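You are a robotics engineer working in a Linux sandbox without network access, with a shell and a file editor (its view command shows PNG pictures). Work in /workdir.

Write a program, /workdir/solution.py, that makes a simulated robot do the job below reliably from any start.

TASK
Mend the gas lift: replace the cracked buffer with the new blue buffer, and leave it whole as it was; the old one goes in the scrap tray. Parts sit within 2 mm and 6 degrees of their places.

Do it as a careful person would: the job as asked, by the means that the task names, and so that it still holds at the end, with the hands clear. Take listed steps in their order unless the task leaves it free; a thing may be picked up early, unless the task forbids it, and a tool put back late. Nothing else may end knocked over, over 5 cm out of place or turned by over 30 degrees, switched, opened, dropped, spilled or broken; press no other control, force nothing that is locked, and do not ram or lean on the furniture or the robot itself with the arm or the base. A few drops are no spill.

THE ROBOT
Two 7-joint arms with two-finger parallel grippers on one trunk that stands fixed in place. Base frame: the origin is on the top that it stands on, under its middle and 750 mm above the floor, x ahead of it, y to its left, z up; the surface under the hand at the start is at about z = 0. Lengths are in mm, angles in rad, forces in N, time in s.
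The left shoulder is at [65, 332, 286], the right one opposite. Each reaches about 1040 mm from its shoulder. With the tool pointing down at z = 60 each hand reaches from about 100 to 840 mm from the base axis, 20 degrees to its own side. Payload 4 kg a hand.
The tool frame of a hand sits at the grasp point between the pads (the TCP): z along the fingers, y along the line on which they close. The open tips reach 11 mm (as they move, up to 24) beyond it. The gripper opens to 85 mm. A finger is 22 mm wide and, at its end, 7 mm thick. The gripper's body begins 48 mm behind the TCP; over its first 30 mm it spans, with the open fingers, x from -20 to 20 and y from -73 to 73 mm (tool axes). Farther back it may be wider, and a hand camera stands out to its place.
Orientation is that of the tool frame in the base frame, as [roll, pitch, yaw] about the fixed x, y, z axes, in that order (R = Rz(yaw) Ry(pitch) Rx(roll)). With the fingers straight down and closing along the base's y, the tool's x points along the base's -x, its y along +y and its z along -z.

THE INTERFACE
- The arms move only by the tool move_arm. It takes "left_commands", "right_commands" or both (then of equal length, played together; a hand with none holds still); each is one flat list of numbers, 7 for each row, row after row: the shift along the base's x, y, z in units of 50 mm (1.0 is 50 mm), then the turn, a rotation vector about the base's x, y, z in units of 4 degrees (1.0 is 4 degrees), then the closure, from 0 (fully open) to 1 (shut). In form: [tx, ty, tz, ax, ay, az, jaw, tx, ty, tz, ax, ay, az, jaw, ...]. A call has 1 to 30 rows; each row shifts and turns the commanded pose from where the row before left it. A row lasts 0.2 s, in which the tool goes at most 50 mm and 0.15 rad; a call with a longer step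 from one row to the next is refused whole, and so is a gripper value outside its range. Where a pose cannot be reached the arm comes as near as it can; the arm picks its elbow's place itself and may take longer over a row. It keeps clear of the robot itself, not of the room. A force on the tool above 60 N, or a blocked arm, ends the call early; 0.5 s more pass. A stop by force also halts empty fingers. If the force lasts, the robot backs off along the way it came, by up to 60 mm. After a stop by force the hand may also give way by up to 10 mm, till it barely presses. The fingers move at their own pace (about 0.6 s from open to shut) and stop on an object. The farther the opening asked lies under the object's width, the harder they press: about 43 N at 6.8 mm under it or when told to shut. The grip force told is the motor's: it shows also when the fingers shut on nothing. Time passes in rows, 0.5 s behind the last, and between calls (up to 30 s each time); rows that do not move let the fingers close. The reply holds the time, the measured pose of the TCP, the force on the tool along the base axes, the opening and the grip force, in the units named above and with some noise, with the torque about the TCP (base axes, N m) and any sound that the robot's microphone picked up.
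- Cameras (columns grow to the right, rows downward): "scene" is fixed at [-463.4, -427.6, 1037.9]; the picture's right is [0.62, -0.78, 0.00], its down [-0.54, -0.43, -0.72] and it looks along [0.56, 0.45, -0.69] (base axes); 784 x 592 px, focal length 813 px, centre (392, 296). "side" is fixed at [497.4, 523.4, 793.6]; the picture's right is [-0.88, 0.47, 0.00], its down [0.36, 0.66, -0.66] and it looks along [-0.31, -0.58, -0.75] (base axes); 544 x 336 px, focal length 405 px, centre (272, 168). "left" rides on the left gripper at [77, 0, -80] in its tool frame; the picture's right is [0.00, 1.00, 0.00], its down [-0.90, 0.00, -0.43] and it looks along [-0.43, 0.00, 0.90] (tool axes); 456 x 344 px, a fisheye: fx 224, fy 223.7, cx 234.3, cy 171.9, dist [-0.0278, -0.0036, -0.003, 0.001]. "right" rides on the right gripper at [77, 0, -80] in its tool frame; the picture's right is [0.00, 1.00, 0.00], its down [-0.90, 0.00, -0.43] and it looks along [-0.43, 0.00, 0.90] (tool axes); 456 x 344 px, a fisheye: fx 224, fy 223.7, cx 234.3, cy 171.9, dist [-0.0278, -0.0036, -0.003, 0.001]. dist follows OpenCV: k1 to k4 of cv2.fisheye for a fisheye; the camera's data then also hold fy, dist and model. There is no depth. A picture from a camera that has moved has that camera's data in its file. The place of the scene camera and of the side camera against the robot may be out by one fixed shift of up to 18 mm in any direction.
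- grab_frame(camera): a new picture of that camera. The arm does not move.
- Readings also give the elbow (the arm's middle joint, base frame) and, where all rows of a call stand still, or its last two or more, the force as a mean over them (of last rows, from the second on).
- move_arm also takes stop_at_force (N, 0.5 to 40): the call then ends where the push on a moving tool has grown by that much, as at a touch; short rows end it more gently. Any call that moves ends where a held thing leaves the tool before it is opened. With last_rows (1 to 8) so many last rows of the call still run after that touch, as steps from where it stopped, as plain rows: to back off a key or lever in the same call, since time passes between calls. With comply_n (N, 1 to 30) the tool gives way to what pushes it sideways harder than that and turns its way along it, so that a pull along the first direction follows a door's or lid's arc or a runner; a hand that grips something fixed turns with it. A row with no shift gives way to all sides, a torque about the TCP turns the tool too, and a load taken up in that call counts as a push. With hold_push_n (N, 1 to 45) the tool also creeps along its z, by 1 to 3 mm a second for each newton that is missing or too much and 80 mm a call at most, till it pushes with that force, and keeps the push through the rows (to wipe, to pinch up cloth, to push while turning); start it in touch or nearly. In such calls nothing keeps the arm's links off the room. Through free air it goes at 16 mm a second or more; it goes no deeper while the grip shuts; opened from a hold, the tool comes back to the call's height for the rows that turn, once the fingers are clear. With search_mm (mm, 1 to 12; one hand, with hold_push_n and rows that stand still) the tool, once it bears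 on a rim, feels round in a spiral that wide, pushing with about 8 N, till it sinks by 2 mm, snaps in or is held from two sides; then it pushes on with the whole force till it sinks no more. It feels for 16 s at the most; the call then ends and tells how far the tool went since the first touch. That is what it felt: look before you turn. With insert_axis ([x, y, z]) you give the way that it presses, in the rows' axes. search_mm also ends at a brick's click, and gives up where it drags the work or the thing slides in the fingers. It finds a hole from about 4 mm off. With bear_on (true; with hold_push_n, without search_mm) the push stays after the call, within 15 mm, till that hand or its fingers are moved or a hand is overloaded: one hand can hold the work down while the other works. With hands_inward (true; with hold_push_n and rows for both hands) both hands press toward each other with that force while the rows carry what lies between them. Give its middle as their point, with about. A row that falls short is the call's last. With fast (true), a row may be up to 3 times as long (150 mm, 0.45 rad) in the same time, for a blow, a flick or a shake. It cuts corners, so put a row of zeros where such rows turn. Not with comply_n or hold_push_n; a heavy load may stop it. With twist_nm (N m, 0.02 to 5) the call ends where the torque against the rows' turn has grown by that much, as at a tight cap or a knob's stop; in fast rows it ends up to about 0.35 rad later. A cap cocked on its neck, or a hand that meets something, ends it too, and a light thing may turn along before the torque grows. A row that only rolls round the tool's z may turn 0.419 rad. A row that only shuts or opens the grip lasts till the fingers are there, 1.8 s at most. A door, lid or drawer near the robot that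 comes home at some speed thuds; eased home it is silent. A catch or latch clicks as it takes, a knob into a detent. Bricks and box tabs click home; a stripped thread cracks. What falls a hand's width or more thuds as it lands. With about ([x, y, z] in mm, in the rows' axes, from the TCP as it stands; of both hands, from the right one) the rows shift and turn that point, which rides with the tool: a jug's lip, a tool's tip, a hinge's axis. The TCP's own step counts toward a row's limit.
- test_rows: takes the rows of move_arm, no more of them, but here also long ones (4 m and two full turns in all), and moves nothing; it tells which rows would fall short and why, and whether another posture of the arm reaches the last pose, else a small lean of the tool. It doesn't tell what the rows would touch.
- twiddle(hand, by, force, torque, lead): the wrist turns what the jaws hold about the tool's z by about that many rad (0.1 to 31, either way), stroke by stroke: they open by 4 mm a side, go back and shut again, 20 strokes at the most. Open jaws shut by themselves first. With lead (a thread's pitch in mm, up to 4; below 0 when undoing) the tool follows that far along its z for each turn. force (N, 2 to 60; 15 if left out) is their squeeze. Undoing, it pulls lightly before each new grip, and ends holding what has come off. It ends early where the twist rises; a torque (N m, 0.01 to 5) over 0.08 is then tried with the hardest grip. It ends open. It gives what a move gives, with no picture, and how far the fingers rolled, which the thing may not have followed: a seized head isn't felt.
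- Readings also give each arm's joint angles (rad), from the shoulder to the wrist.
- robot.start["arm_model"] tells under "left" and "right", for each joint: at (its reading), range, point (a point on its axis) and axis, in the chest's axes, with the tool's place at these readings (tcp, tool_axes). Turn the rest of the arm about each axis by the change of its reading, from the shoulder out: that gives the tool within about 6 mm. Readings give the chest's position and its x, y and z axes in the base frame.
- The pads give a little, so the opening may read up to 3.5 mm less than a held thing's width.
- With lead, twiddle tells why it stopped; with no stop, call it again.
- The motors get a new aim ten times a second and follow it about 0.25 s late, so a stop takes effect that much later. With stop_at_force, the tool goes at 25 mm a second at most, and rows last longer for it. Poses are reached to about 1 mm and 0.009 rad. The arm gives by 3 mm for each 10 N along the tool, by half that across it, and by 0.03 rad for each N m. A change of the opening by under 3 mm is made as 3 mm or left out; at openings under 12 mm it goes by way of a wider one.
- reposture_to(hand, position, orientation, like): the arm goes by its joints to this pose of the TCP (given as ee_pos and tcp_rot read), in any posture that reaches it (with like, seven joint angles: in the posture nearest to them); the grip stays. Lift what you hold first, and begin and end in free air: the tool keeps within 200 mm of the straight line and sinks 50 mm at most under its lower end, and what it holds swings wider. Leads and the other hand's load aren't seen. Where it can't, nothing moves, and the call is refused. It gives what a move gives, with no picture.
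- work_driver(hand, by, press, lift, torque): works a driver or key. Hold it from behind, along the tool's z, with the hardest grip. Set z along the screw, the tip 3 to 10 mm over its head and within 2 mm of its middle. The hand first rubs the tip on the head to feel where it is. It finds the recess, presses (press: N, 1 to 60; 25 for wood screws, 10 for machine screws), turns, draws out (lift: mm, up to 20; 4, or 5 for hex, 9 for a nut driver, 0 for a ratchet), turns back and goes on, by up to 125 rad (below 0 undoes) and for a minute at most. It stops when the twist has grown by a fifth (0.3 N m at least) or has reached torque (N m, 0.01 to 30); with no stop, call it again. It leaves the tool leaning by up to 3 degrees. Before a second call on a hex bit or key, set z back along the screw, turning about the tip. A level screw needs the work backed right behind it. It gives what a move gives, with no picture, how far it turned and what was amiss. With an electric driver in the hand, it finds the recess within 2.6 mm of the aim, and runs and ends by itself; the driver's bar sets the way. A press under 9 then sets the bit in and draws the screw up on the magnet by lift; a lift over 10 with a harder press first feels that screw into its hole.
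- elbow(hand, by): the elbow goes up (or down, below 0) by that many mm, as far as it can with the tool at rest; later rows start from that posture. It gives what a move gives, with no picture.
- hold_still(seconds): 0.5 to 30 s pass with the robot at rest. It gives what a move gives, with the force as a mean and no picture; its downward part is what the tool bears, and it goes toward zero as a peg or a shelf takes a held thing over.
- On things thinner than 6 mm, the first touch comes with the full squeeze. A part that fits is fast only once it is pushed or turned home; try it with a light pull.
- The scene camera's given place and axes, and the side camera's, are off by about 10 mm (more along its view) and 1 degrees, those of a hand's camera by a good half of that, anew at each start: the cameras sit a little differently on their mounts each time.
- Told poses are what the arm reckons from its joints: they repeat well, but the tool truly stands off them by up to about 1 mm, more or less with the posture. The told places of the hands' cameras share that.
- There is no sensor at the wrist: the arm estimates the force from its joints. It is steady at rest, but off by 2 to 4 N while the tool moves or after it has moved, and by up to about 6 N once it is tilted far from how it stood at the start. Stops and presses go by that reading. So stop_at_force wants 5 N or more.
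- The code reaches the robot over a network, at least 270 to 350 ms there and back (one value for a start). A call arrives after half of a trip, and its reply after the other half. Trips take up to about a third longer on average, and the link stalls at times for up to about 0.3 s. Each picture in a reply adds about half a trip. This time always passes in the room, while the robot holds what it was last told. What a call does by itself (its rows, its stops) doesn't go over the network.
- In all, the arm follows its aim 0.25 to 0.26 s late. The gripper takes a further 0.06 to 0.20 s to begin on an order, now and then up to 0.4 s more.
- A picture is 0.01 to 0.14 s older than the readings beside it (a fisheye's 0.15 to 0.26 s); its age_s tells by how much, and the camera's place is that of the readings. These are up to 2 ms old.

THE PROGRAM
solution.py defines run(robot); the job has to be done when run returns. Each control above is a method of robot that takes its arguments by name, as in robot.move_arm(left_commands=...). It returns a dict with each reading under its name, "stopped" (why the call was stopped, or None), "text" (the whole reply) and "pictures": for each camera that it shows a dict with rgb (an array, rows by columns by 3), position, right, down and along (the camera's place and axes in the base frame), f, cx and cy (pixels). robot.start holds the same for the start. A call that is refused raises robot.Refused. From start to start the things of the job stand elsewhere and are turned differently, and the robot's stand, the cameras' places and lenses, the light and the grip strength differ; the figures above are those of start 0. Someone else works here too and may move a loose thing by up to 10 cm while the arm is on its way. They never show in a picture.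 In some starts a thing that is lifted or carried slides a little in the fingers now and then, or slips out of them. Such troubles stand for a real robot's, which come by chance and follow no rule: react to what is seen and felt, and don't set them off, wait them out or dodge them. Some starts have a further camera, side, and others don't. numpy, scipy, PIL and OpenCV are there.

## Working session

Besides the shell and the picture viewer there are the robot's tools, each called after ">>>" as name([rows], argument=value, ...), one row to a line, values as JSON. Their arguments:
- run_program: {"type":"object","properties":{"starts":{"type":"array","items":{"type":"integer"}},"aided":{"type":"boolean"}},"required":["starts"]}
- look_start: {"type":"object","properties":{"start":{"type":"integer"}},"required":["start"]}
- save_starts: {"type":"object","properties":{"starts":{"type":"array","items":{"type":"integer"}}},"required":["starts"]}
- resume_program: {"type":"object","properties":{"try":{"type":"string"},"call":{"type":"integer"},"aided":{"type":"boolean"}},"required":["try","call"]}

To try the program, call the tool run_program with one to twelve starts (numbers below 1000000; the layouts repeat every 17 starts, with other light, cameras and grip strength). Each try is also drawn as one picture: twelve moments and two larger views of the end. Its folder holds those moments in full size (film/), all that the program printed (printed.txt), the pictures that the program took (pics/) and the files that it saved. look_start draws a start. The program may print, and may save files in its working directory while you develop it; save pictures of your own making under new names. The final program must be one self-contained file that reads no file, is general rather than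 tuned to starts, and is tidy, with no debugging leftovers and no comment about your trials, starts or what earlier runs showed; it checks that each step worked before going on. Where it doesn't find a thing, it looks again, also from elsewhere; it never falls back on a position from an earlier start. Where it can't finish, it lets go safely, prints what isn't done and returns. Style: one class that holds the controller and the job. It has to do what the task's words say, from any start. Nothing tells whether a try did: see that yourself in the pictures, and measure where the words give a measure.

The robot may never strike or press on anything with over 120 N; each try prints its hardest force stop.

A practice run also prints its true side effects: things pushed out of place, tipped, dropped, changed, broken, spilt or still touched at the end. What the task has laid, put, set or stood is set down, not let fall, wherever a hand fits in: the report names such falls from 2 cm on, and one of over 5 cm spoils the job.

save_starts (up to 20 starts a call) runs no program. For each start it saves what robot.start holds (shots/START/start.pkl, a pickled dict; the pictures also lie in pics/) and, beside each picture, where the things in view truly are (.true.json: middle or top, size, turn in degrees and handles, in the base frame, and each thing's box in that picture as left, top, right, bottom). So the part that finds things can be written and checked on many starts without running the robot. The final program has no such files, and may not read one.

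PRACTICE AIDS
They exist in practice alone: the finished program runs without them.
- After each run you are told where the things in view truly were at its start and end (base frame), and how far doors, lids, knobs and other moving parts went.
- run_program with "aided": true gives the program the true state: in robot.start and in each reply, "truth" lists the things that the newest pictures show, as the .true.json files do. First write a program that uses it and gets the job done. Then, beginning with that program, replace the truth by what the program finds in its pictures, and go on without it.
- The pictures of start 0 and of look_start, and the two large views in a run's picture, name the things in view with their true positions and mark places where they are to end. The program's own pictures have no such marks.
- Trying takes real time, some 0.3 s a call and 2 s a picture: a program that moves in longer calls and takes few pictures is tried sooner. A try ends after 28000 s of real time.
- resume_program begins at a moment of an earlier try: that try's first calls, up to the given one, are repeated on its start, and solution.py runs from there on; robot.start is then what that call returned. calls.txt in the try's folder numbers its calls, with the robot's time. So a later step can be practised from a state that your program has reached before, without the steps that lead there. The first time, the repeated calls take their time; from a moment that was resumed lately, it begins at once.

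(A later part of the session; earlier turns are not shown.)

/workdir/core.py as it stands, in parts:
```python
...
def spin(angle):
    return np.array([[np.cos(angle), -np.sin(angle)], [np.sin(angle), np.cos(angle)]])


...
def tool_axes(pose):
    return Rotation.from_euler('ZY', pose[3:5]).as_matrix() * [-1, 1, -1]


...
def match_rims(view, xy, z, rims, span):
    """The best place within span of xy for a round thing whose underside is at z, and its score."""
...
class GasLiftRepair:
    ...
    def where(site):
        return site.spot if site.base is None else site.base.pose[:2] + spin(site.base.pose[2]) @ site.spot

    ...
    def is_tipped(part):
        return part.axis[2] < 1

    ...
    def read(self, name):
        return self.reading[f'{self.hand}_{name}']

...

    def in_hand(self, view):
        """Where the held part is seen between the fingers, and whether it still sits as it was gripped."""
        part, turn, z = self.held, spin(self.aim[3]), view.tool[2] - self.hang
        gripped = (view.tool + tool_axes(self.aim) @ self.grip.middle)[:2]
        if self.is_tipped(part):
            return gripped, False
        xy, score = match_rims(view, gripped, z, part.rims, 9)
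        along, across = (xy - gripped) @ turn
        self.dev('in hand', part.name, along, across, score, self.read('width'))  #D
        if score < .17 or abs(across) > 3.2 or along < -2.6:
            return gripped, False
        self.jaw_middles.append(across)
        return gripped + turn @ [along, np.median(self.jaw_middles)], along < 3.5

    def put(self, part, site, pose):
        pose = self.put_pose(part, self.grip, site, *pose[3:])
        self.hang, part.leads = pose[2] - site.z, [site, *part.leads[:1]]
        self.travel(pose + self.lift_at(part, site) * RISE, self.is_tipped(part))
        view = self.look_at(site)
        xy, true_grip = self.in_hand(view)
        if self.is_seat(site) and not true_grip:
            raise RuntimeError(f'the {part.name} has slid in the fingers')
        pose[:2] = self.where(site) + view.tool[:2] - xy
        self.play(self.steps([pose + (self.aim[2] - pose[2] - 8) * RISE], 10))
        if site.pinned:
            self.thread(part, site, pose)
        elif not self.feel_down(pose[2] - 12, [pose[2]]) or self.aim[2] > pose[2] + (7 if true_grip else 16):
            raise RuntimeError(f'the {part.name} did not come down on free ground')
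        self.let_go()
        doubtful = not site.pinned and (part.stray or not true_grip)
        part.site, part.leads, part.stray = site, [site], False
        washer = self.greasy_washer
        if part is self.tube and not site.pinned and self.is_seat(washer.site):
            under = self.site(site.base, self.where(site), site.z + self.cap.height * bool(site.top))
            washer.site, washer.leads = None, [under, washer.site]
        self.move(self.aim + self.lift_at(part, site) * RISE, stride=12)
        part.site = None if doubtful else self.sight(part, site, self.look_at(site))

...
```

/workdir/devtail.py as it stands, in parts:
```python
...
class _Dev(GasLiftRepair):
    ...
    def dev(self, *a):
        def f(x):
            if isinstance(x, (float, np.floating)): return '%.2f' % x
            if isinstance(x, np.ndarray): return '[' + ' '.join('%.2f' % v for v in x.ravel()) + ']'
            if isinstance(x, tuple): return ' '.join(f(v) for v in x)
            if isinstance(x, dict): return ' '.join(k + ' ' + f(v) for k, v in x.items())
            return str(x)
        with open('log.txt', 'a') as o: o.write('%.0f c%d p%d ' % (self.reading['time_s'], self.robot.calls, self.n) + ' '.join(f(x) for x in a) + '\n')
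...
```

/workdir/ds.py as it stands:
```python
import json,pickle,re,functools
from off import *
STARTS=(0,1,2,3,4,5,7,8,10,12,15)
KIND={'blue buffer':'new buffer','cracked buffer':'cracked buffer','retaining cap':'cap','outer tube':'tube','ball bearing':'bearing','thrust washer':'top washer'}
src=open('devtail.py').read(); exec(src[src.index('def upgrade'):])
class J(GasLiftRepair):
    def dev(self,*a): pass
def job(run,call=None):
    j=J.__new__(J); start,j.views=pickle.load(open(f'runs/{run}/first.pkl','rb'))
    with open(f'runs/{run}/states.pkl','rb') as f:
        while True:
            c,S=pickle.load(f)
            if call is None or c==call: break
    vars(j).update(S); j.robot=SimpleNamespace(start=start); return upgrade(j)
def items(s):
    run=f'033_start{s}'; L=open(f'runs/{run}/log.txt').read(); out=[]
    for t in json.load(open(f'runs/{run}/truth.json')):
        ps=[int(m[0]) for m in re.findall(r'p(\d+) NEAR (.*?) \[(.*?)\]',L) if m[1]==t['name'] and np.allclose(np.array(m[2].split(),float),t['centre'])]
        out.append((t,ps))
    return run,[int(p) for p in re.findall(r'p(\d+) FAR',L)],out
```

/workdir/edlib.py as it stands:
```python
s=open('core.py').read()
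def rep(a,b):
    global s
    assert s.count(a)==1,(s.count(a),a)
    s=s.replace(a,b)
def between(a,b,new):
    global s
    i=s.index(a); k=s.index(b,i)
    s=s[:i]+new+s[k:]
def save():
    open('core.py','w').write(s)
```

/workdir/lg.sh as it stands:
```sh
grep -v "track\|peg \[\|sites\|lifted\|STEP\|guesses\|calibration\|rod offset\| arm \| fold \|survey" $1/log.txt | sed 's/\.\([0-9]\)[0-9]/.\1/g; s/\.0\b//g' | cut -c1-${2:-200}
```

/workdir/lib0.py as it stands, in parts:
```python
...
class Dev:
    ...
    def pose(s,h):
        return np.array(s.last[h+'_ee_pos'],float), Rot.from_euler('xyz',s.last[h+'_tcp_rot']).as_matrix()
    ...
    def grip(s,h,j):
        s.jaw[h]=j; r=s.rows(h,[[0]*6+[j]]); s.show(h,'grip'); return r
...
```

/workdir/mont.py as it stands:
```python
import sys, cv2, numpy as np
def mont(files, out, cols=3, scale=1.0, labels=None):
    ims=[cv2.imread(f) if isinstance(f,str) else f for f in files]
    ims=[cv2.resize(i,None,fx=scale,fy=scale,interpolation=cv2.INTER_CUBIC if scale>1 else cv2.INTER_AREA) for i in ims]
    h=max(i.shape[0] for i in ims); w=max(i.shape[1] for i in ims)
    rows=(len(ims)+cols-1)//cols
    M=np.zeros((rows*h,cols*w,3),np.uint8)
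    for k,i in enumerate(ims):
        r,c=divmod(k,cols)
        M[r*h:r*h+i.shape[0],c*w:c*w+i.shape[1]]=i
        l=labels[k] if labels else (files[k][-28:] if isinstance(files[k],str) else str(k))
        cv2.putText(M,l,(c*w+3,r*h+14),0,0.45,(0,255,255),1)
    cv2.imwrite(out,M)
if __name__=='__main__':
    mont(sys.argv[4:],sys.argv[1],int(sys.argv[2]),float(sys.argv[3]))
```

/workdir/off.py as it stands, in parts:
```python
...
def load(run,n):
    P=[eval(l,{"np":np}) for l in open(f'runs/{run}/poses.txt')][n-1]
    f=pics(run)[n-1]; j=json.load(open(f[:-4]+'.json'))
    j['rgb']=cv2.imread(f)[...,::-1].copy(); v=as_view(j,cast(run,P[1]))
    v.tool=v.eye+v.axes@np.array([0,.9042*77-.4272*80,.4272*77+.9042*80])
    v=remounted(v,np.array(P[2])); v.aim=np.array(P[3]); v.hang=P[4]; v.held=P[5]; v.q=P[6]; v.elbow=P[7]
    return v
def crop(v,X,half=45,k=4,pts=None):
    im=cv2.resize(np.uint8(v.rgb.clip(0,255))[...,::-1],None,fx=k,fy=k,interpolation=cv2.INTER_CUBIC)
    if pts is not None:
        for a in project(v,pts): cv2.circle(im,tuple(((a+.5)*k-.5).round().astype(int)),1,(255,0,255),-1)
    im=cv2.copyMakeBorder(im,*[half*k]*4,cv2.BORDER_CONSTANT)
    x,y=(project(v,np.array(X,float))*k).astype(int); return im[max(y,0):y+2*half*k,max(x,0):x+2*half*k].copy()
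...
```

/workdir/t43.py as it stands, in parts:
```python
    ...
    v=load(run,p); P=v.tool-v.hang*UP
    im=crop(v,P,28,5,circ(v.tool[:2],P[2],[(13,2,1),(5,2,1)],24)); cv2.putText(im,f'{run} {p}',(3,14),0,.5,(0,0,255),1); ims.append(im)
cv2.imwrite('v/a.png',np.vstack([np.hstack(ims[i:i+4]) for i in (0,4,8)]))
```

View /workdir/v/a.png

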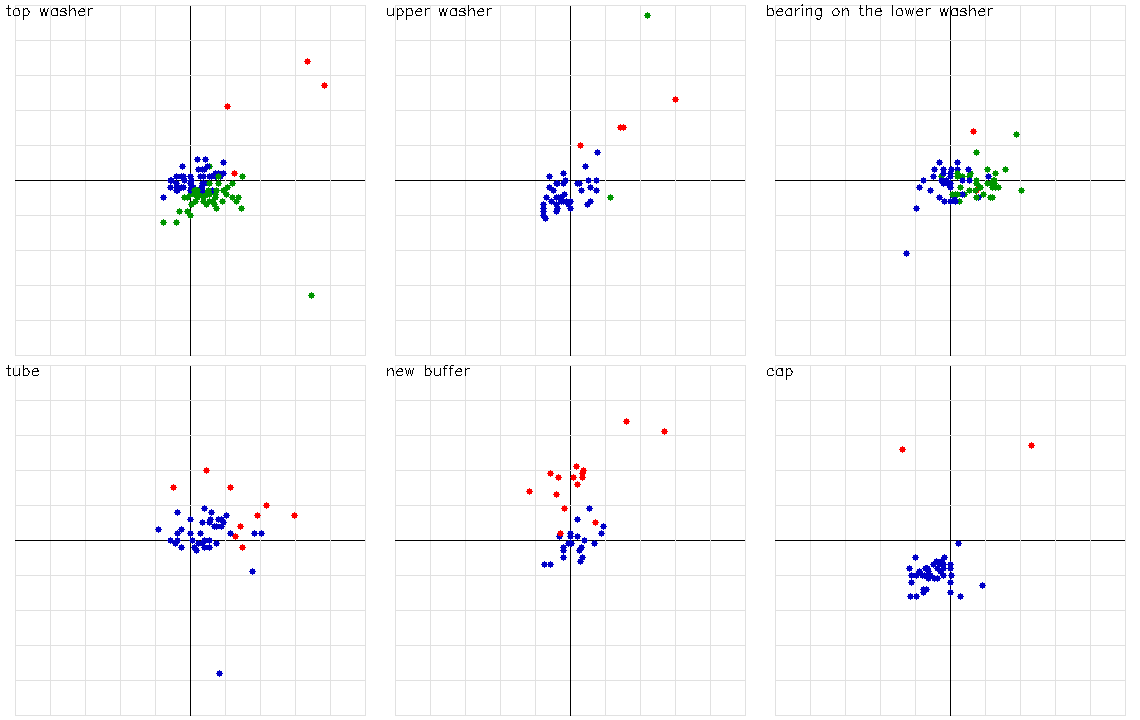

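```bash
cd /workdir && cat > e7.py <<'EOF'
from edlib import *
between("    def in_hand(self, view):", "    def put(self, part, site, pose):", '''    def in_hand(self, view):
        """Where the held part is between the fingers, how far it has ridden up, and whether it sits as gripped.

        Seen from the camera, riding up looks like a shift ahead. The fingers hardly shift what they close on.
        """
        part, turn, z = self.held, spin(self.aim[3]), view.tool[2] - self.hang
        gripped = (view.tool + tool_axes(self.aim) @ self.grip.middle)[:2]
        if self.is_tipped(part):
            return gripped, 0, False
        xy, score = match_rims(view, gripped, z, part.rims, 9)
        along, across = (xy - gripped) @ turn
        self.dev('in hand', part.name, along, across, score, self.read('width'))  #D
        if score < .17 or abs(across) > 3.2 or along < -2.6:
            return gripped, 0, False
        self.jaw_middles.append(across)
        ahead = np.clip(along, -.8, .8)
        return gripped + turn @ [ahead, np.median(self.jaw_middles)], (along - ahead) * bool(part.bore), along < 3.5

''')
rep("xy, true_grip = self.in_hand(view)", "xy, ridden, true_grip = self.in_hand(view)")
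rep("""        pose[:2] = self.where(site) + view.tool[:2] - xy
""", """        pose[:3] = *(self.where(site) + view.tool[:2] - xy), pose[2] - ridden
        self.hang -= ridden
""")
save()
EOF
python3 e7.py; sh lg.sh runs/061_start63 150 | sed -n 18,48p; sh lg.sh runs/061_start63 150 | grep -c EXAM; sh lg.sh runs/061_start63 170 | grep "EXAM upper" | cut -d' ' -f3- | sed 's/.*TRUE//' | uniq -c | head
```

```text
152 c93 p19 plan top washer 0 [296.1 -300.2 216.5 -1.2 0] [457.5 -442.3 38.5 -1.2 0]
159 c96 p20 sight top washer seat [0.2 -0.7] 0.6 1
167 c99 p20 grip top washer 26 41 [0.8, -1.1, 0.7] [0.2 0 -0] [0, np.float64(0)]
177 c104 p21 in hand top washer 0.7 0.3 0.6 26
183 c106 p21 touch [-6.3 0.7]
183 c106 p21 down 0 0.7 -6.3 [0.8, -1.6, -0.1]
188 c109 p22 sight top washer 18 [-0.2 0.2] 0.4 1
188 c110 p22 plan tube 0 [296.3 -300.2 192 -1.2 0] [479.3 -533.8 136 -1.2 0]
195 c113 p23 sight tube seat [-0.2 -0.7] 0.6 1
211 c117 p23 grip tube 50 44 [-1.6, -1.2, 1] [-0.1 0 -0] [0, np.float64(0.09075104369464408)]
222 c122 p24 in hand tube 1.7 0.3 0.4 50
228 c124 p24 touch [1.1]
230 c125 p24 touch [1.1]
232 c126 p24 TEXT heard: thud
234 c128 p25 sight tube 9 [0.7 0.2] 0.5 1
234 c129 p25 plan tube 0 [480.3 -534 136 -1.2 0] [296.1 -100.3 127 -1.2 0]
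238 c132 p26 sight tube 9 [0.2 0.2] 0.5 0.8
246 c135 p26 grip tube 50 44.3 [-0.3, -0.6, -0.7] [0.3 -0.6 -0.8] [0, np.float64(0.08150208738928816)]
259 c141 p27 in hand tube 1.8 1.1 0.2 50
265 c143 p27 touch [-0.6]
270 c146 p28 sight tube 0 [-0.3 2] 0.4 1
278 c150 p29 sight upper washer 23 [-0.1 1.9] 0.2 0
278 c150 p29 not seen
278 c150 p29 EXAM upper washer [479.3 -534.1] -> None TRUE [([479, -528, 22], 81), ([456, -442, 19], 0)]
284 c154 p30 sight upper washer seat [-0.2 1.1] 0.2 0.2
284 c154 p30 lower 0.2
284 c154 p30 not seen
284 c154 p30 EXAM upper washer [296.3 -300.2] -> None TRUE [([297, -300, 181], 0), ([479, -528, 22], 81), ([456, -442, 19], 0)]
326 c190 p39 MISHAP the upper washer was not found 85.2 [453.2 -328 280 -1.2 0]
333 c197 p41 plan tube 0 [295.8 -98.3 127 -1.4 0] [256.1 39.6 127 -1.2 0]
341 c201 p42 sight tube 0 [-0.3 -0.2] 0.4 0.9
50
      1  [([479, -528, 22], 81), ([456, -442, 19], 0)]
      1  [([297, -300, 181], 0), ([479, -528, 22], 81), ([456, -442, 19], 0)]
      1  [([353, -452, 22], 90), ([456, -442, 19], 0)]
      1  [([297, -300, 181], 0), ([456, -442, 19], 0)]
      1  [([353, -452, 22], 90), ([456, -442, 19], 0)]
      1  [([297, -300, 181], 0), ([456, -442, 19], 0)]
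      1  [([353, -452, 22], 90), ([456, -442, 19], 0)]
      1  [([297, -300, 181], 0), ([456, -442, 19], 0)]
      1  [([353, -452, 22], 90), ([456, -442, 19], 0)]
      1  [([297, -300, 181], 0), ([456, -442, 19], 0)]
```

```bash
cd /workdir && sh lg.sh runs/061_start63 150 | sed -n 52,70p; cat > t45.py <<'EOF'
from off import *
import re
ims=[]
L=open('runs/061_start63/log.txt').read()
ps=[int(x) for x in re.findall(r'p(\d+) EXAM upper washer \[(?:3[4-7]\d|47\d)',L)][:3]+[int(x) for x in re.findall(r'p(\d+) sight cap',L)][-3:]
print(ps)
for run,p,X in [('061_start63',p,(479,-528,22) if p<46 else (353,-452,22)) for p in ps+[31,32]]:
    v=load(run,p); im=crop(v,X,35,4); cv2.putText(im,f'{run} {p}',(3,14),0,.5,(0,0,255),1); ims.append(im)
cv2.imwrite('v/a.png',np.vstack([np.hstack(ims[i:i+4]) for i in (0,4)]))
EOF
python3 t45.py
```

```text
370 c217 p44 sight tube 0 [-0.5 0.9] 0.5 1
370 c217 p44 EXAM tube [256.1 39.6] -> [255.6 40.5 63.5] [0 0 1] TRUE [([256, 41, 66], 0)]
376 c221 p45 sight bearing on the lower washer seat [0.7 -0.7] 0.3 0.7
376 c221 p45 EXAM bearing on the lower washer [296.2 -300.2] -> [296.2 -300.2 184] [0 0 1] TRUE [([297, -300, 181], 0), ([479, -528, 22], 81), ([456, 
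376 c222 p45 plan cap 0 [481 -535.5 35.5 -2 0] [368.1 -462 35.5 -1.2 0]
387 c226 p46 sight cap 9 [-0.7 -1.3] 0.2 0.5
399 c229 p46 grip cap 21.2 34.1 [0.1, -1.9, 1.4] [0.2 0.2 0.2] [0, np.float64(0.08150208738928816)]
410 c234 p47 in hand cap 2.6 1.6 0.3 21.2
415 c236 p47 touch [0.4]
428 c246 p49 shape cap [0.5 0.4] [367.1 -460.7 16] [-0 -0 1]
428 c246 p49 openness 0.8 1
428 c246 p49 EXAM cap [367 -460.6] -> [367.1 -460.7 16] [-0 -0 1] TRUE [([367, -462, 16], 0)]
433 c250 p50 sight upper washer 23 [-7 -8.4] 0 0
433 c250 p50 not seen
433 c250 p50 EXAM upper washer [479.9 -534.1] -> None TRUE [([353, -452, 22], 90), ([456, -442, 19], 0)]
439 c254 p51 sight upper washer seat [0.7 0.2] 0.1 0.3
439 c254 p51 lower 0.2
439 c254 p51 not seen
439 c254 p51 EXAM upper washer [295.9 -300.1] -> None TRUE [([297, -300, 181], 0), ([456, -442, 19], 0)]
[29, 50, 227, 17, 19, 46]
```

View /workdir/v/a.png

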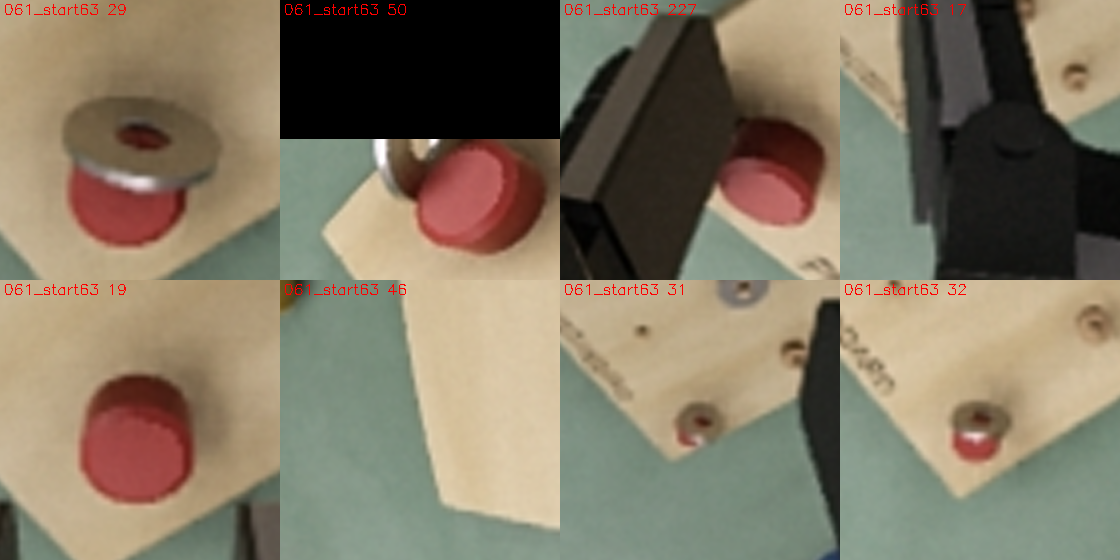

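```bash
cd /workdir && n=$(sh lg.sh runs/061_start59 150 | grep -n DROP | cut -d: -f1); sh lg.sh runs/061_start59 175 | sed -n "$n,\$p" | grep -v "not seen\|sight" | head -40; grep -n "sites\|MISHAP there" runs/061_start59/log.txt | tail -8 | cut -c1-170;  grep -n "sites\|MISHAP there\|REFUSED" runs/061_start55/log.txt | tail -4 | cut -c1-170
```

```text
347 c173 p32 DROP bearing on the lower washer [351.4 62.9 256.5 -0.2 0]
347 c173 p32 MISHAP the bearing on the lower washer slipped out of the fingers 19.1 [348.8 110.9 256.5 -0.2 0]
357 c184 p35 EXAM bearing on the lower washer [347.8 111] -> None TRUE [([355, 18, 1], 0), ([227, -141, 24], 0), ([294, -30, 19], 0)]
363 c188 p36 EXAM bearing on the lower washer [358.3 -32] -> None TRUE [([355, 18, 1], 0), ([227, -141, 24], 0), ([294, -30, 19], 0)]
374 c196 p38 EXAM bearing [355.4 20.9] -> [358.6 21.1 3] [0 0 1] TRUE [([358, 21, 5], 0)]
380 c200 p39 EXAM lower washer [347.7 110.9] -> None TRUE [([355, 18, 1], 0), ([227, -141, 24], 0), ([294, -30, 19], 0)]
385 c204 p40 EXAM lower washer [358.6 -32.1] -> None TRUE [([355, 18, 1], 0), ([227, -141, 24], 0), ([294, -30, 19], 0)]
429 c240 p49 MISHAP the lower washer was not found 85.1 [523.8 102.2 280 -0.2 0]
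436 c247 p51 plan tube 0.1 [184.6 131.2 127 0.4 0] [506.9 -129.3 127 -0.4 0]
452 c254 p52 grip tube 48.4 26.8 [0.2, 0.5, 0.9] [0.1 -0.3 0.9] [0, np.float64(0.633637779330721)]
463 c259 p53 in hand tube 1.1 1.1 0.3 48.4
469 c261 p53 touch [0.7]
478 c267 p54 EXAM tube [506.9 -129.3] -> [505 -129.1 63.5] [0 0 1] TRUE [([505, -129, 66], 0)]
478 c268 p54 plan bearing 7.1 [357.5 18.6 26.8 -1.9 0.1] [230.8 -23.4 35.8 -0.2 0.1]
493 c274 p55 touch [8]
495 c275 p55 touch [8.1]
495 c275 p55 MISHAP something is in the way of the bearing 33.7 [355.7 16.3 33 -1.9 0.1]
515 c287 p58 EXAM bearing [358.6 21.1] -> [358.2 20.9 3] [0 0 1] TRUE [([358, 21, 5], 0)]
520 c291 p59 EXAM lower washer [347.6 111] -> None TRUE [([355, 18, 1], 0), ([227, -141, 24], 0), ([294, -30, 19], 0)]
526 c295 p60 EXAM lower washer [358.3 -32.1] -> None TRUE [([355, 18, 1], 0), ([227, -141, 24], 0), ([294, -30, 19], 0)]
571 c331 p69 MISHAP the lower washer was not found 85.1 [239.4 -23.3 280 -0.2 0]
578 c338 p71 plan tube 0 [505 -129.1 127 -0.3 0] [186.9 130.6 127 -0.2 0]
596 c345 p72 grip tube 49.3 34.1 [2, -1.4, 1.2] [-0 -0.3 -0] [0, np.float64(0.781078462378824)]
607 c350 p73 in hand tube 1.1 0.8 0.3 49.3
613 c352 p73 touch [0.1]
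621 c358 p74 EXAM tube [186.9 130.6] -> [184.4 130.8 63.5] [0 0 1] TRUE [([184, 131, 66], 0)]
621 c359 p74 plan bearing 7.6 [357.1 18.4 26.8 -1.9 0.1] [230.8 -23.6 35.8 -0.2 0.1]
638 c365 p75 touch [8.2]
640 c366 p75 touch [8.2]
640 c366 p75 MISHAP something is in the way of the bearing 33.2 [355.9 16.3 33.1 -1.9 0.1]
660 c378 p78 EXAM bearing [358.2 20.9] -> [359 21.8 3] [0 0 1] TRUE [([358, 21, 5], 0)]
665 c382 p79 EXAM lower washer [347.8 110.7] -> None TRUE [([355, 18, 1], 0), ([227, -141, 24], 0), ([294, -30, 19], 0)]
671 c386 p80 EXAM lower washer [358.4 -32] -> None TRUE [([355, 18, 1], 0), ([227, -141, 24], 0), ([294, -30, 19], 0)]
724 c427 p90 EXAM lower washer [-7.6 -82.7] -> None TRUE [([227, -141, 24], 0), ([294, -30, 19], 0)]
724 c427 p90 MISHAP the lower washer was not found 85.1 [72.3 -62.7 54 -0.2 0]
737 c436 p92 plan tube 0.1 [184.4 130.8 127 -1.3 0] [506.9 -129.3 127 -0.4 0]
755 c443 p93 grip tube 48.4 26.8 [0.7, -0.4, -1.3] [0.2 -0.1 0.1] [0, np.float64(0.729449806136763)]
766 c448 p94 in hand tube 1.5 0.6 0.3 48.4
771 c450 p94 touch [0.1]
780 c456 p95 EXAM tube [506.9 -129.3] -> [504.6 -129.9 63.5] [0 0 1] TRUE [([505, -130, 66], 0)]
743:1463 c912 p188 sites [186.92 130.65 106.92 130.65 146.92 70.65] 1.21
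784:1463 c952 p188 MISHAP there is no way to carry the tube 85.10 [429.80 -222.49 280.00 -0.80 0.00]
792:1482 c956 p190 sites [186.92 130.65 106.92 130.65 146.92 70.65] 1.21
833:1482 c996 p190 MISHAP there is no way to carry the tube 85.10 [429.80 -222.49 280.00 -0.80 0.00]
841:1500 c1000 p192 sites [186.92 130.65 106.92 130.65 146.92 70.65] 1.21
882:1500 c1040 p192 MISHAP there is no way to carry the tube 85.10 [429.80 -222.49 280.00 -0.80 0.00]
890:1519 c1044 p194 sites [186.92 130.65 106.92 130.65 146.92 70.65] 1.21
931:1519 c1084 p194 MISHAP there is no way to carry the tube 85.10 [429.80 -222.49 280.00 -0.80 0.00]
746:1137 c869 p147 REFUSED [351.99 -503.84 128.85 -2.11 -0.22] 19 right hand would fall short: row 4, 5, 6, 7, 8, 9, 10, 11, 12 (row 4: joint 1 at its end (1 is at the sh
747:1137 c870 p147 REFUSED [287.86 -470.72 128.85 -2.11 0.22] 19 right hand would fall short: row 7, 8, 9, 10, 11 (row 7: joint 1 at its end (1 is at the shoulder); short
748:1137 c871 p147 REFUSED [347.86 -510.72 128.85 -2.11 0.22] 19 right hand would fall short: row 7, 8, 9, 10, 11 (row 7: joint 1 at its end (1 is at the shoulder); short
749:1137 c871 p147 MISHAP there is no way to carry the tube 85.10 [394.00 -160.00 265.00 -1.90 0.00]
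```

```bash
cd /workdir && python3 - <<'EOF'
import numpy as np, pickle
np.set_printoptions(precision=2,suppress=True,linewidth=200)
for run in ('061_start55','061_start59','061_start63'):
    P=[eval(l,{'np':np}) for l in open(f'runs/{run}/poses.txt')]
    home=np.array(P[6][3]); print(run,P[0][1])
    last=None
    for p in P:
        if np.linalg.norm(np.array(p[3])[:3]-home[:3])<3 and abs(p[3][3]-home[3])<.05:
            q=np.array(p[6])
            if last is None or abs(q-last).max()>.15: print('  ',p[0],q,np.array(p[7])); last=q
st=pickle.load(open('runs/061_start55/first.pkl','rb'))[0]; print(st['arm_model']['right']['range'])
EOF
grep REFUSED runs/061_start59/log.txt | tail -40 | sed 's/.*(row [0-9]*: //; s/; short.*//' | sort | uniq -c;  grep REFUSED runs/061_start63/log.txt | sed 's/.*(row [0-9]*: //; s/; short.*//' | sort | uniq -c; grep REFUSED runs/061_start64/log.txt | sed 's/.*(row [0-9]*: //; s/; short.*//' | sort | uniq -c
```

```text
061_start55 right
   7 [ 0.98  0.22  0.63  1.78 -0.14  1.18  0.94] [ 119.  -254.1  695. ]
   41 [ 1.28  0.29  1.04  1.8  -0.27  1.21  1.08] [ 105.2 -212.8  688. ]
   47 [ 1.39  0.36  1.24  1.79 -0.36  1.25  1.19] [  98.1 -181.1  678. ]
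   61 [ 2.6  -0.62  1.59  1.8   0.64  1.38  0.09] [ 273.1 -443.9  631.1]
   81 [ 2.64 -0.82  1.39  1.8   0.81  1.55 -0.12] [ 331.  -467.1  577. ]
   116 [ 2.65 -0.41  1.89  1.8   0.41  1.23  0.36] [ 208.1 -392.9  674.9]
061_start59 right
   7 [ 0.92  0.57 -0.12  1.22  0.06  1.36  1.91] [ 201.  -153.9  641. ]
   34 [ 0.8   0.59 -0.34  1.22  0.19  1.37  1.82] [ 226.  -167.8  637.1]
   98 [ 0.93  0.56 -0.11  1.23  0.06  1.35  1.91] [ 200.1 -154.   642.1]
   112 [ 1.01  0.56  0.05  1.23 -0.03  1.35  1.98] [ 183.1 -143.1  642. ]
   138 [ 1.13  0.56  0.26  1.23 -0.14  1.36  2.06] [ 162.1 -128.   640.9]
   152 [ 1.32  0.6   0.63  1.24 -0.35  1.4   2.22] [126.  -96.8 630. ]
   172 [ 1.45  0.67  0.92  1.25 -0.52  1.46  2.35] [ 99.  -67.1 611.9]
061_start63 right
   7 [ 0.77 -0.16  0.55  2.13  0.09  1.15  1.68] [  19.1 -379.   702. ]
   17 [ 0.56 -0.14  0.38  2.13  0.06  1.14  1.73] [  16.1 -365.1  703. ]
   62 [ 0.87 -0.17  0.63  2.13  0.11  1.15  1.65] [  21.  -387.1  701. ]
   77 [ 0.63 -0.14  0.43  2.12  0.07  1.15  1.71] [  17.1 -368.   702.8]
   90 [ 1.55 -0.4   1.03  2.14  0.36  1.23  1.26] [  64.9 -488.   676.2]
   93 [ 1.24 -0.26  0.89  2.14  0.21  1.18  1.49] [  34.2 -429.1  694. ]
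   113 [ 1.47 -0.35  1.01  2.14  0.32  1.21  1.34] [  55.1 -469.9  683. ]
   139 [ 1.83 -0.62  1.05  2.14  0.54  1.38  0.95] [ 130.1 -558.   632. ]
   156 [ 1.55 -0.39  1.04  2.13  0.35  1.23  1.28] [  66.  -485.   676.9]
   169 [ 1.8  -0.59  1.04  2.14  0.52  1.36  0.98] [ 121.  -553.   638.1]
   182 [ 1.44 -0.33  1.    2.14  0.29  1.21  1.37] [  50.8 -461.1  686. ]
   199 [ 1.79 -0.58  1.05  2.14  0.51  1.35  1.  ] [ 118.  -549.1  641.1]
[[-3.05433, 3.05433], [-2.19911, 2.19911], [-3.05433, 3.05433], [0.03491, 2.53073], [-3.05433, 3.05433], [-2.04204, 2.04204], [-3.05433, 3.05433]]
     40 joint 1 at its end (1 is at the shoulder)
     19 joint 1 at its end (1 is at the shoulder)
     28 the arm would meet the robot's body
     10 the arm would meet the robot's body
```

```bash
cd /workdir && wc -l core.py && cat build.py
```

```text
1436 core.py
import sys
src=open('core.py').read()
if sys.argv[1:]==['final']:
    out=''.join(l for l in src.splitlines(True) if not l.rstrip().endswith('#D'))
else:
    out=src+open('devtail.py').read()+(open(sys.argv[1]).read() if sys.argv[1:] else '')
compile(out,'solution.py','exec'); open('solution.py','w').write(out)
```

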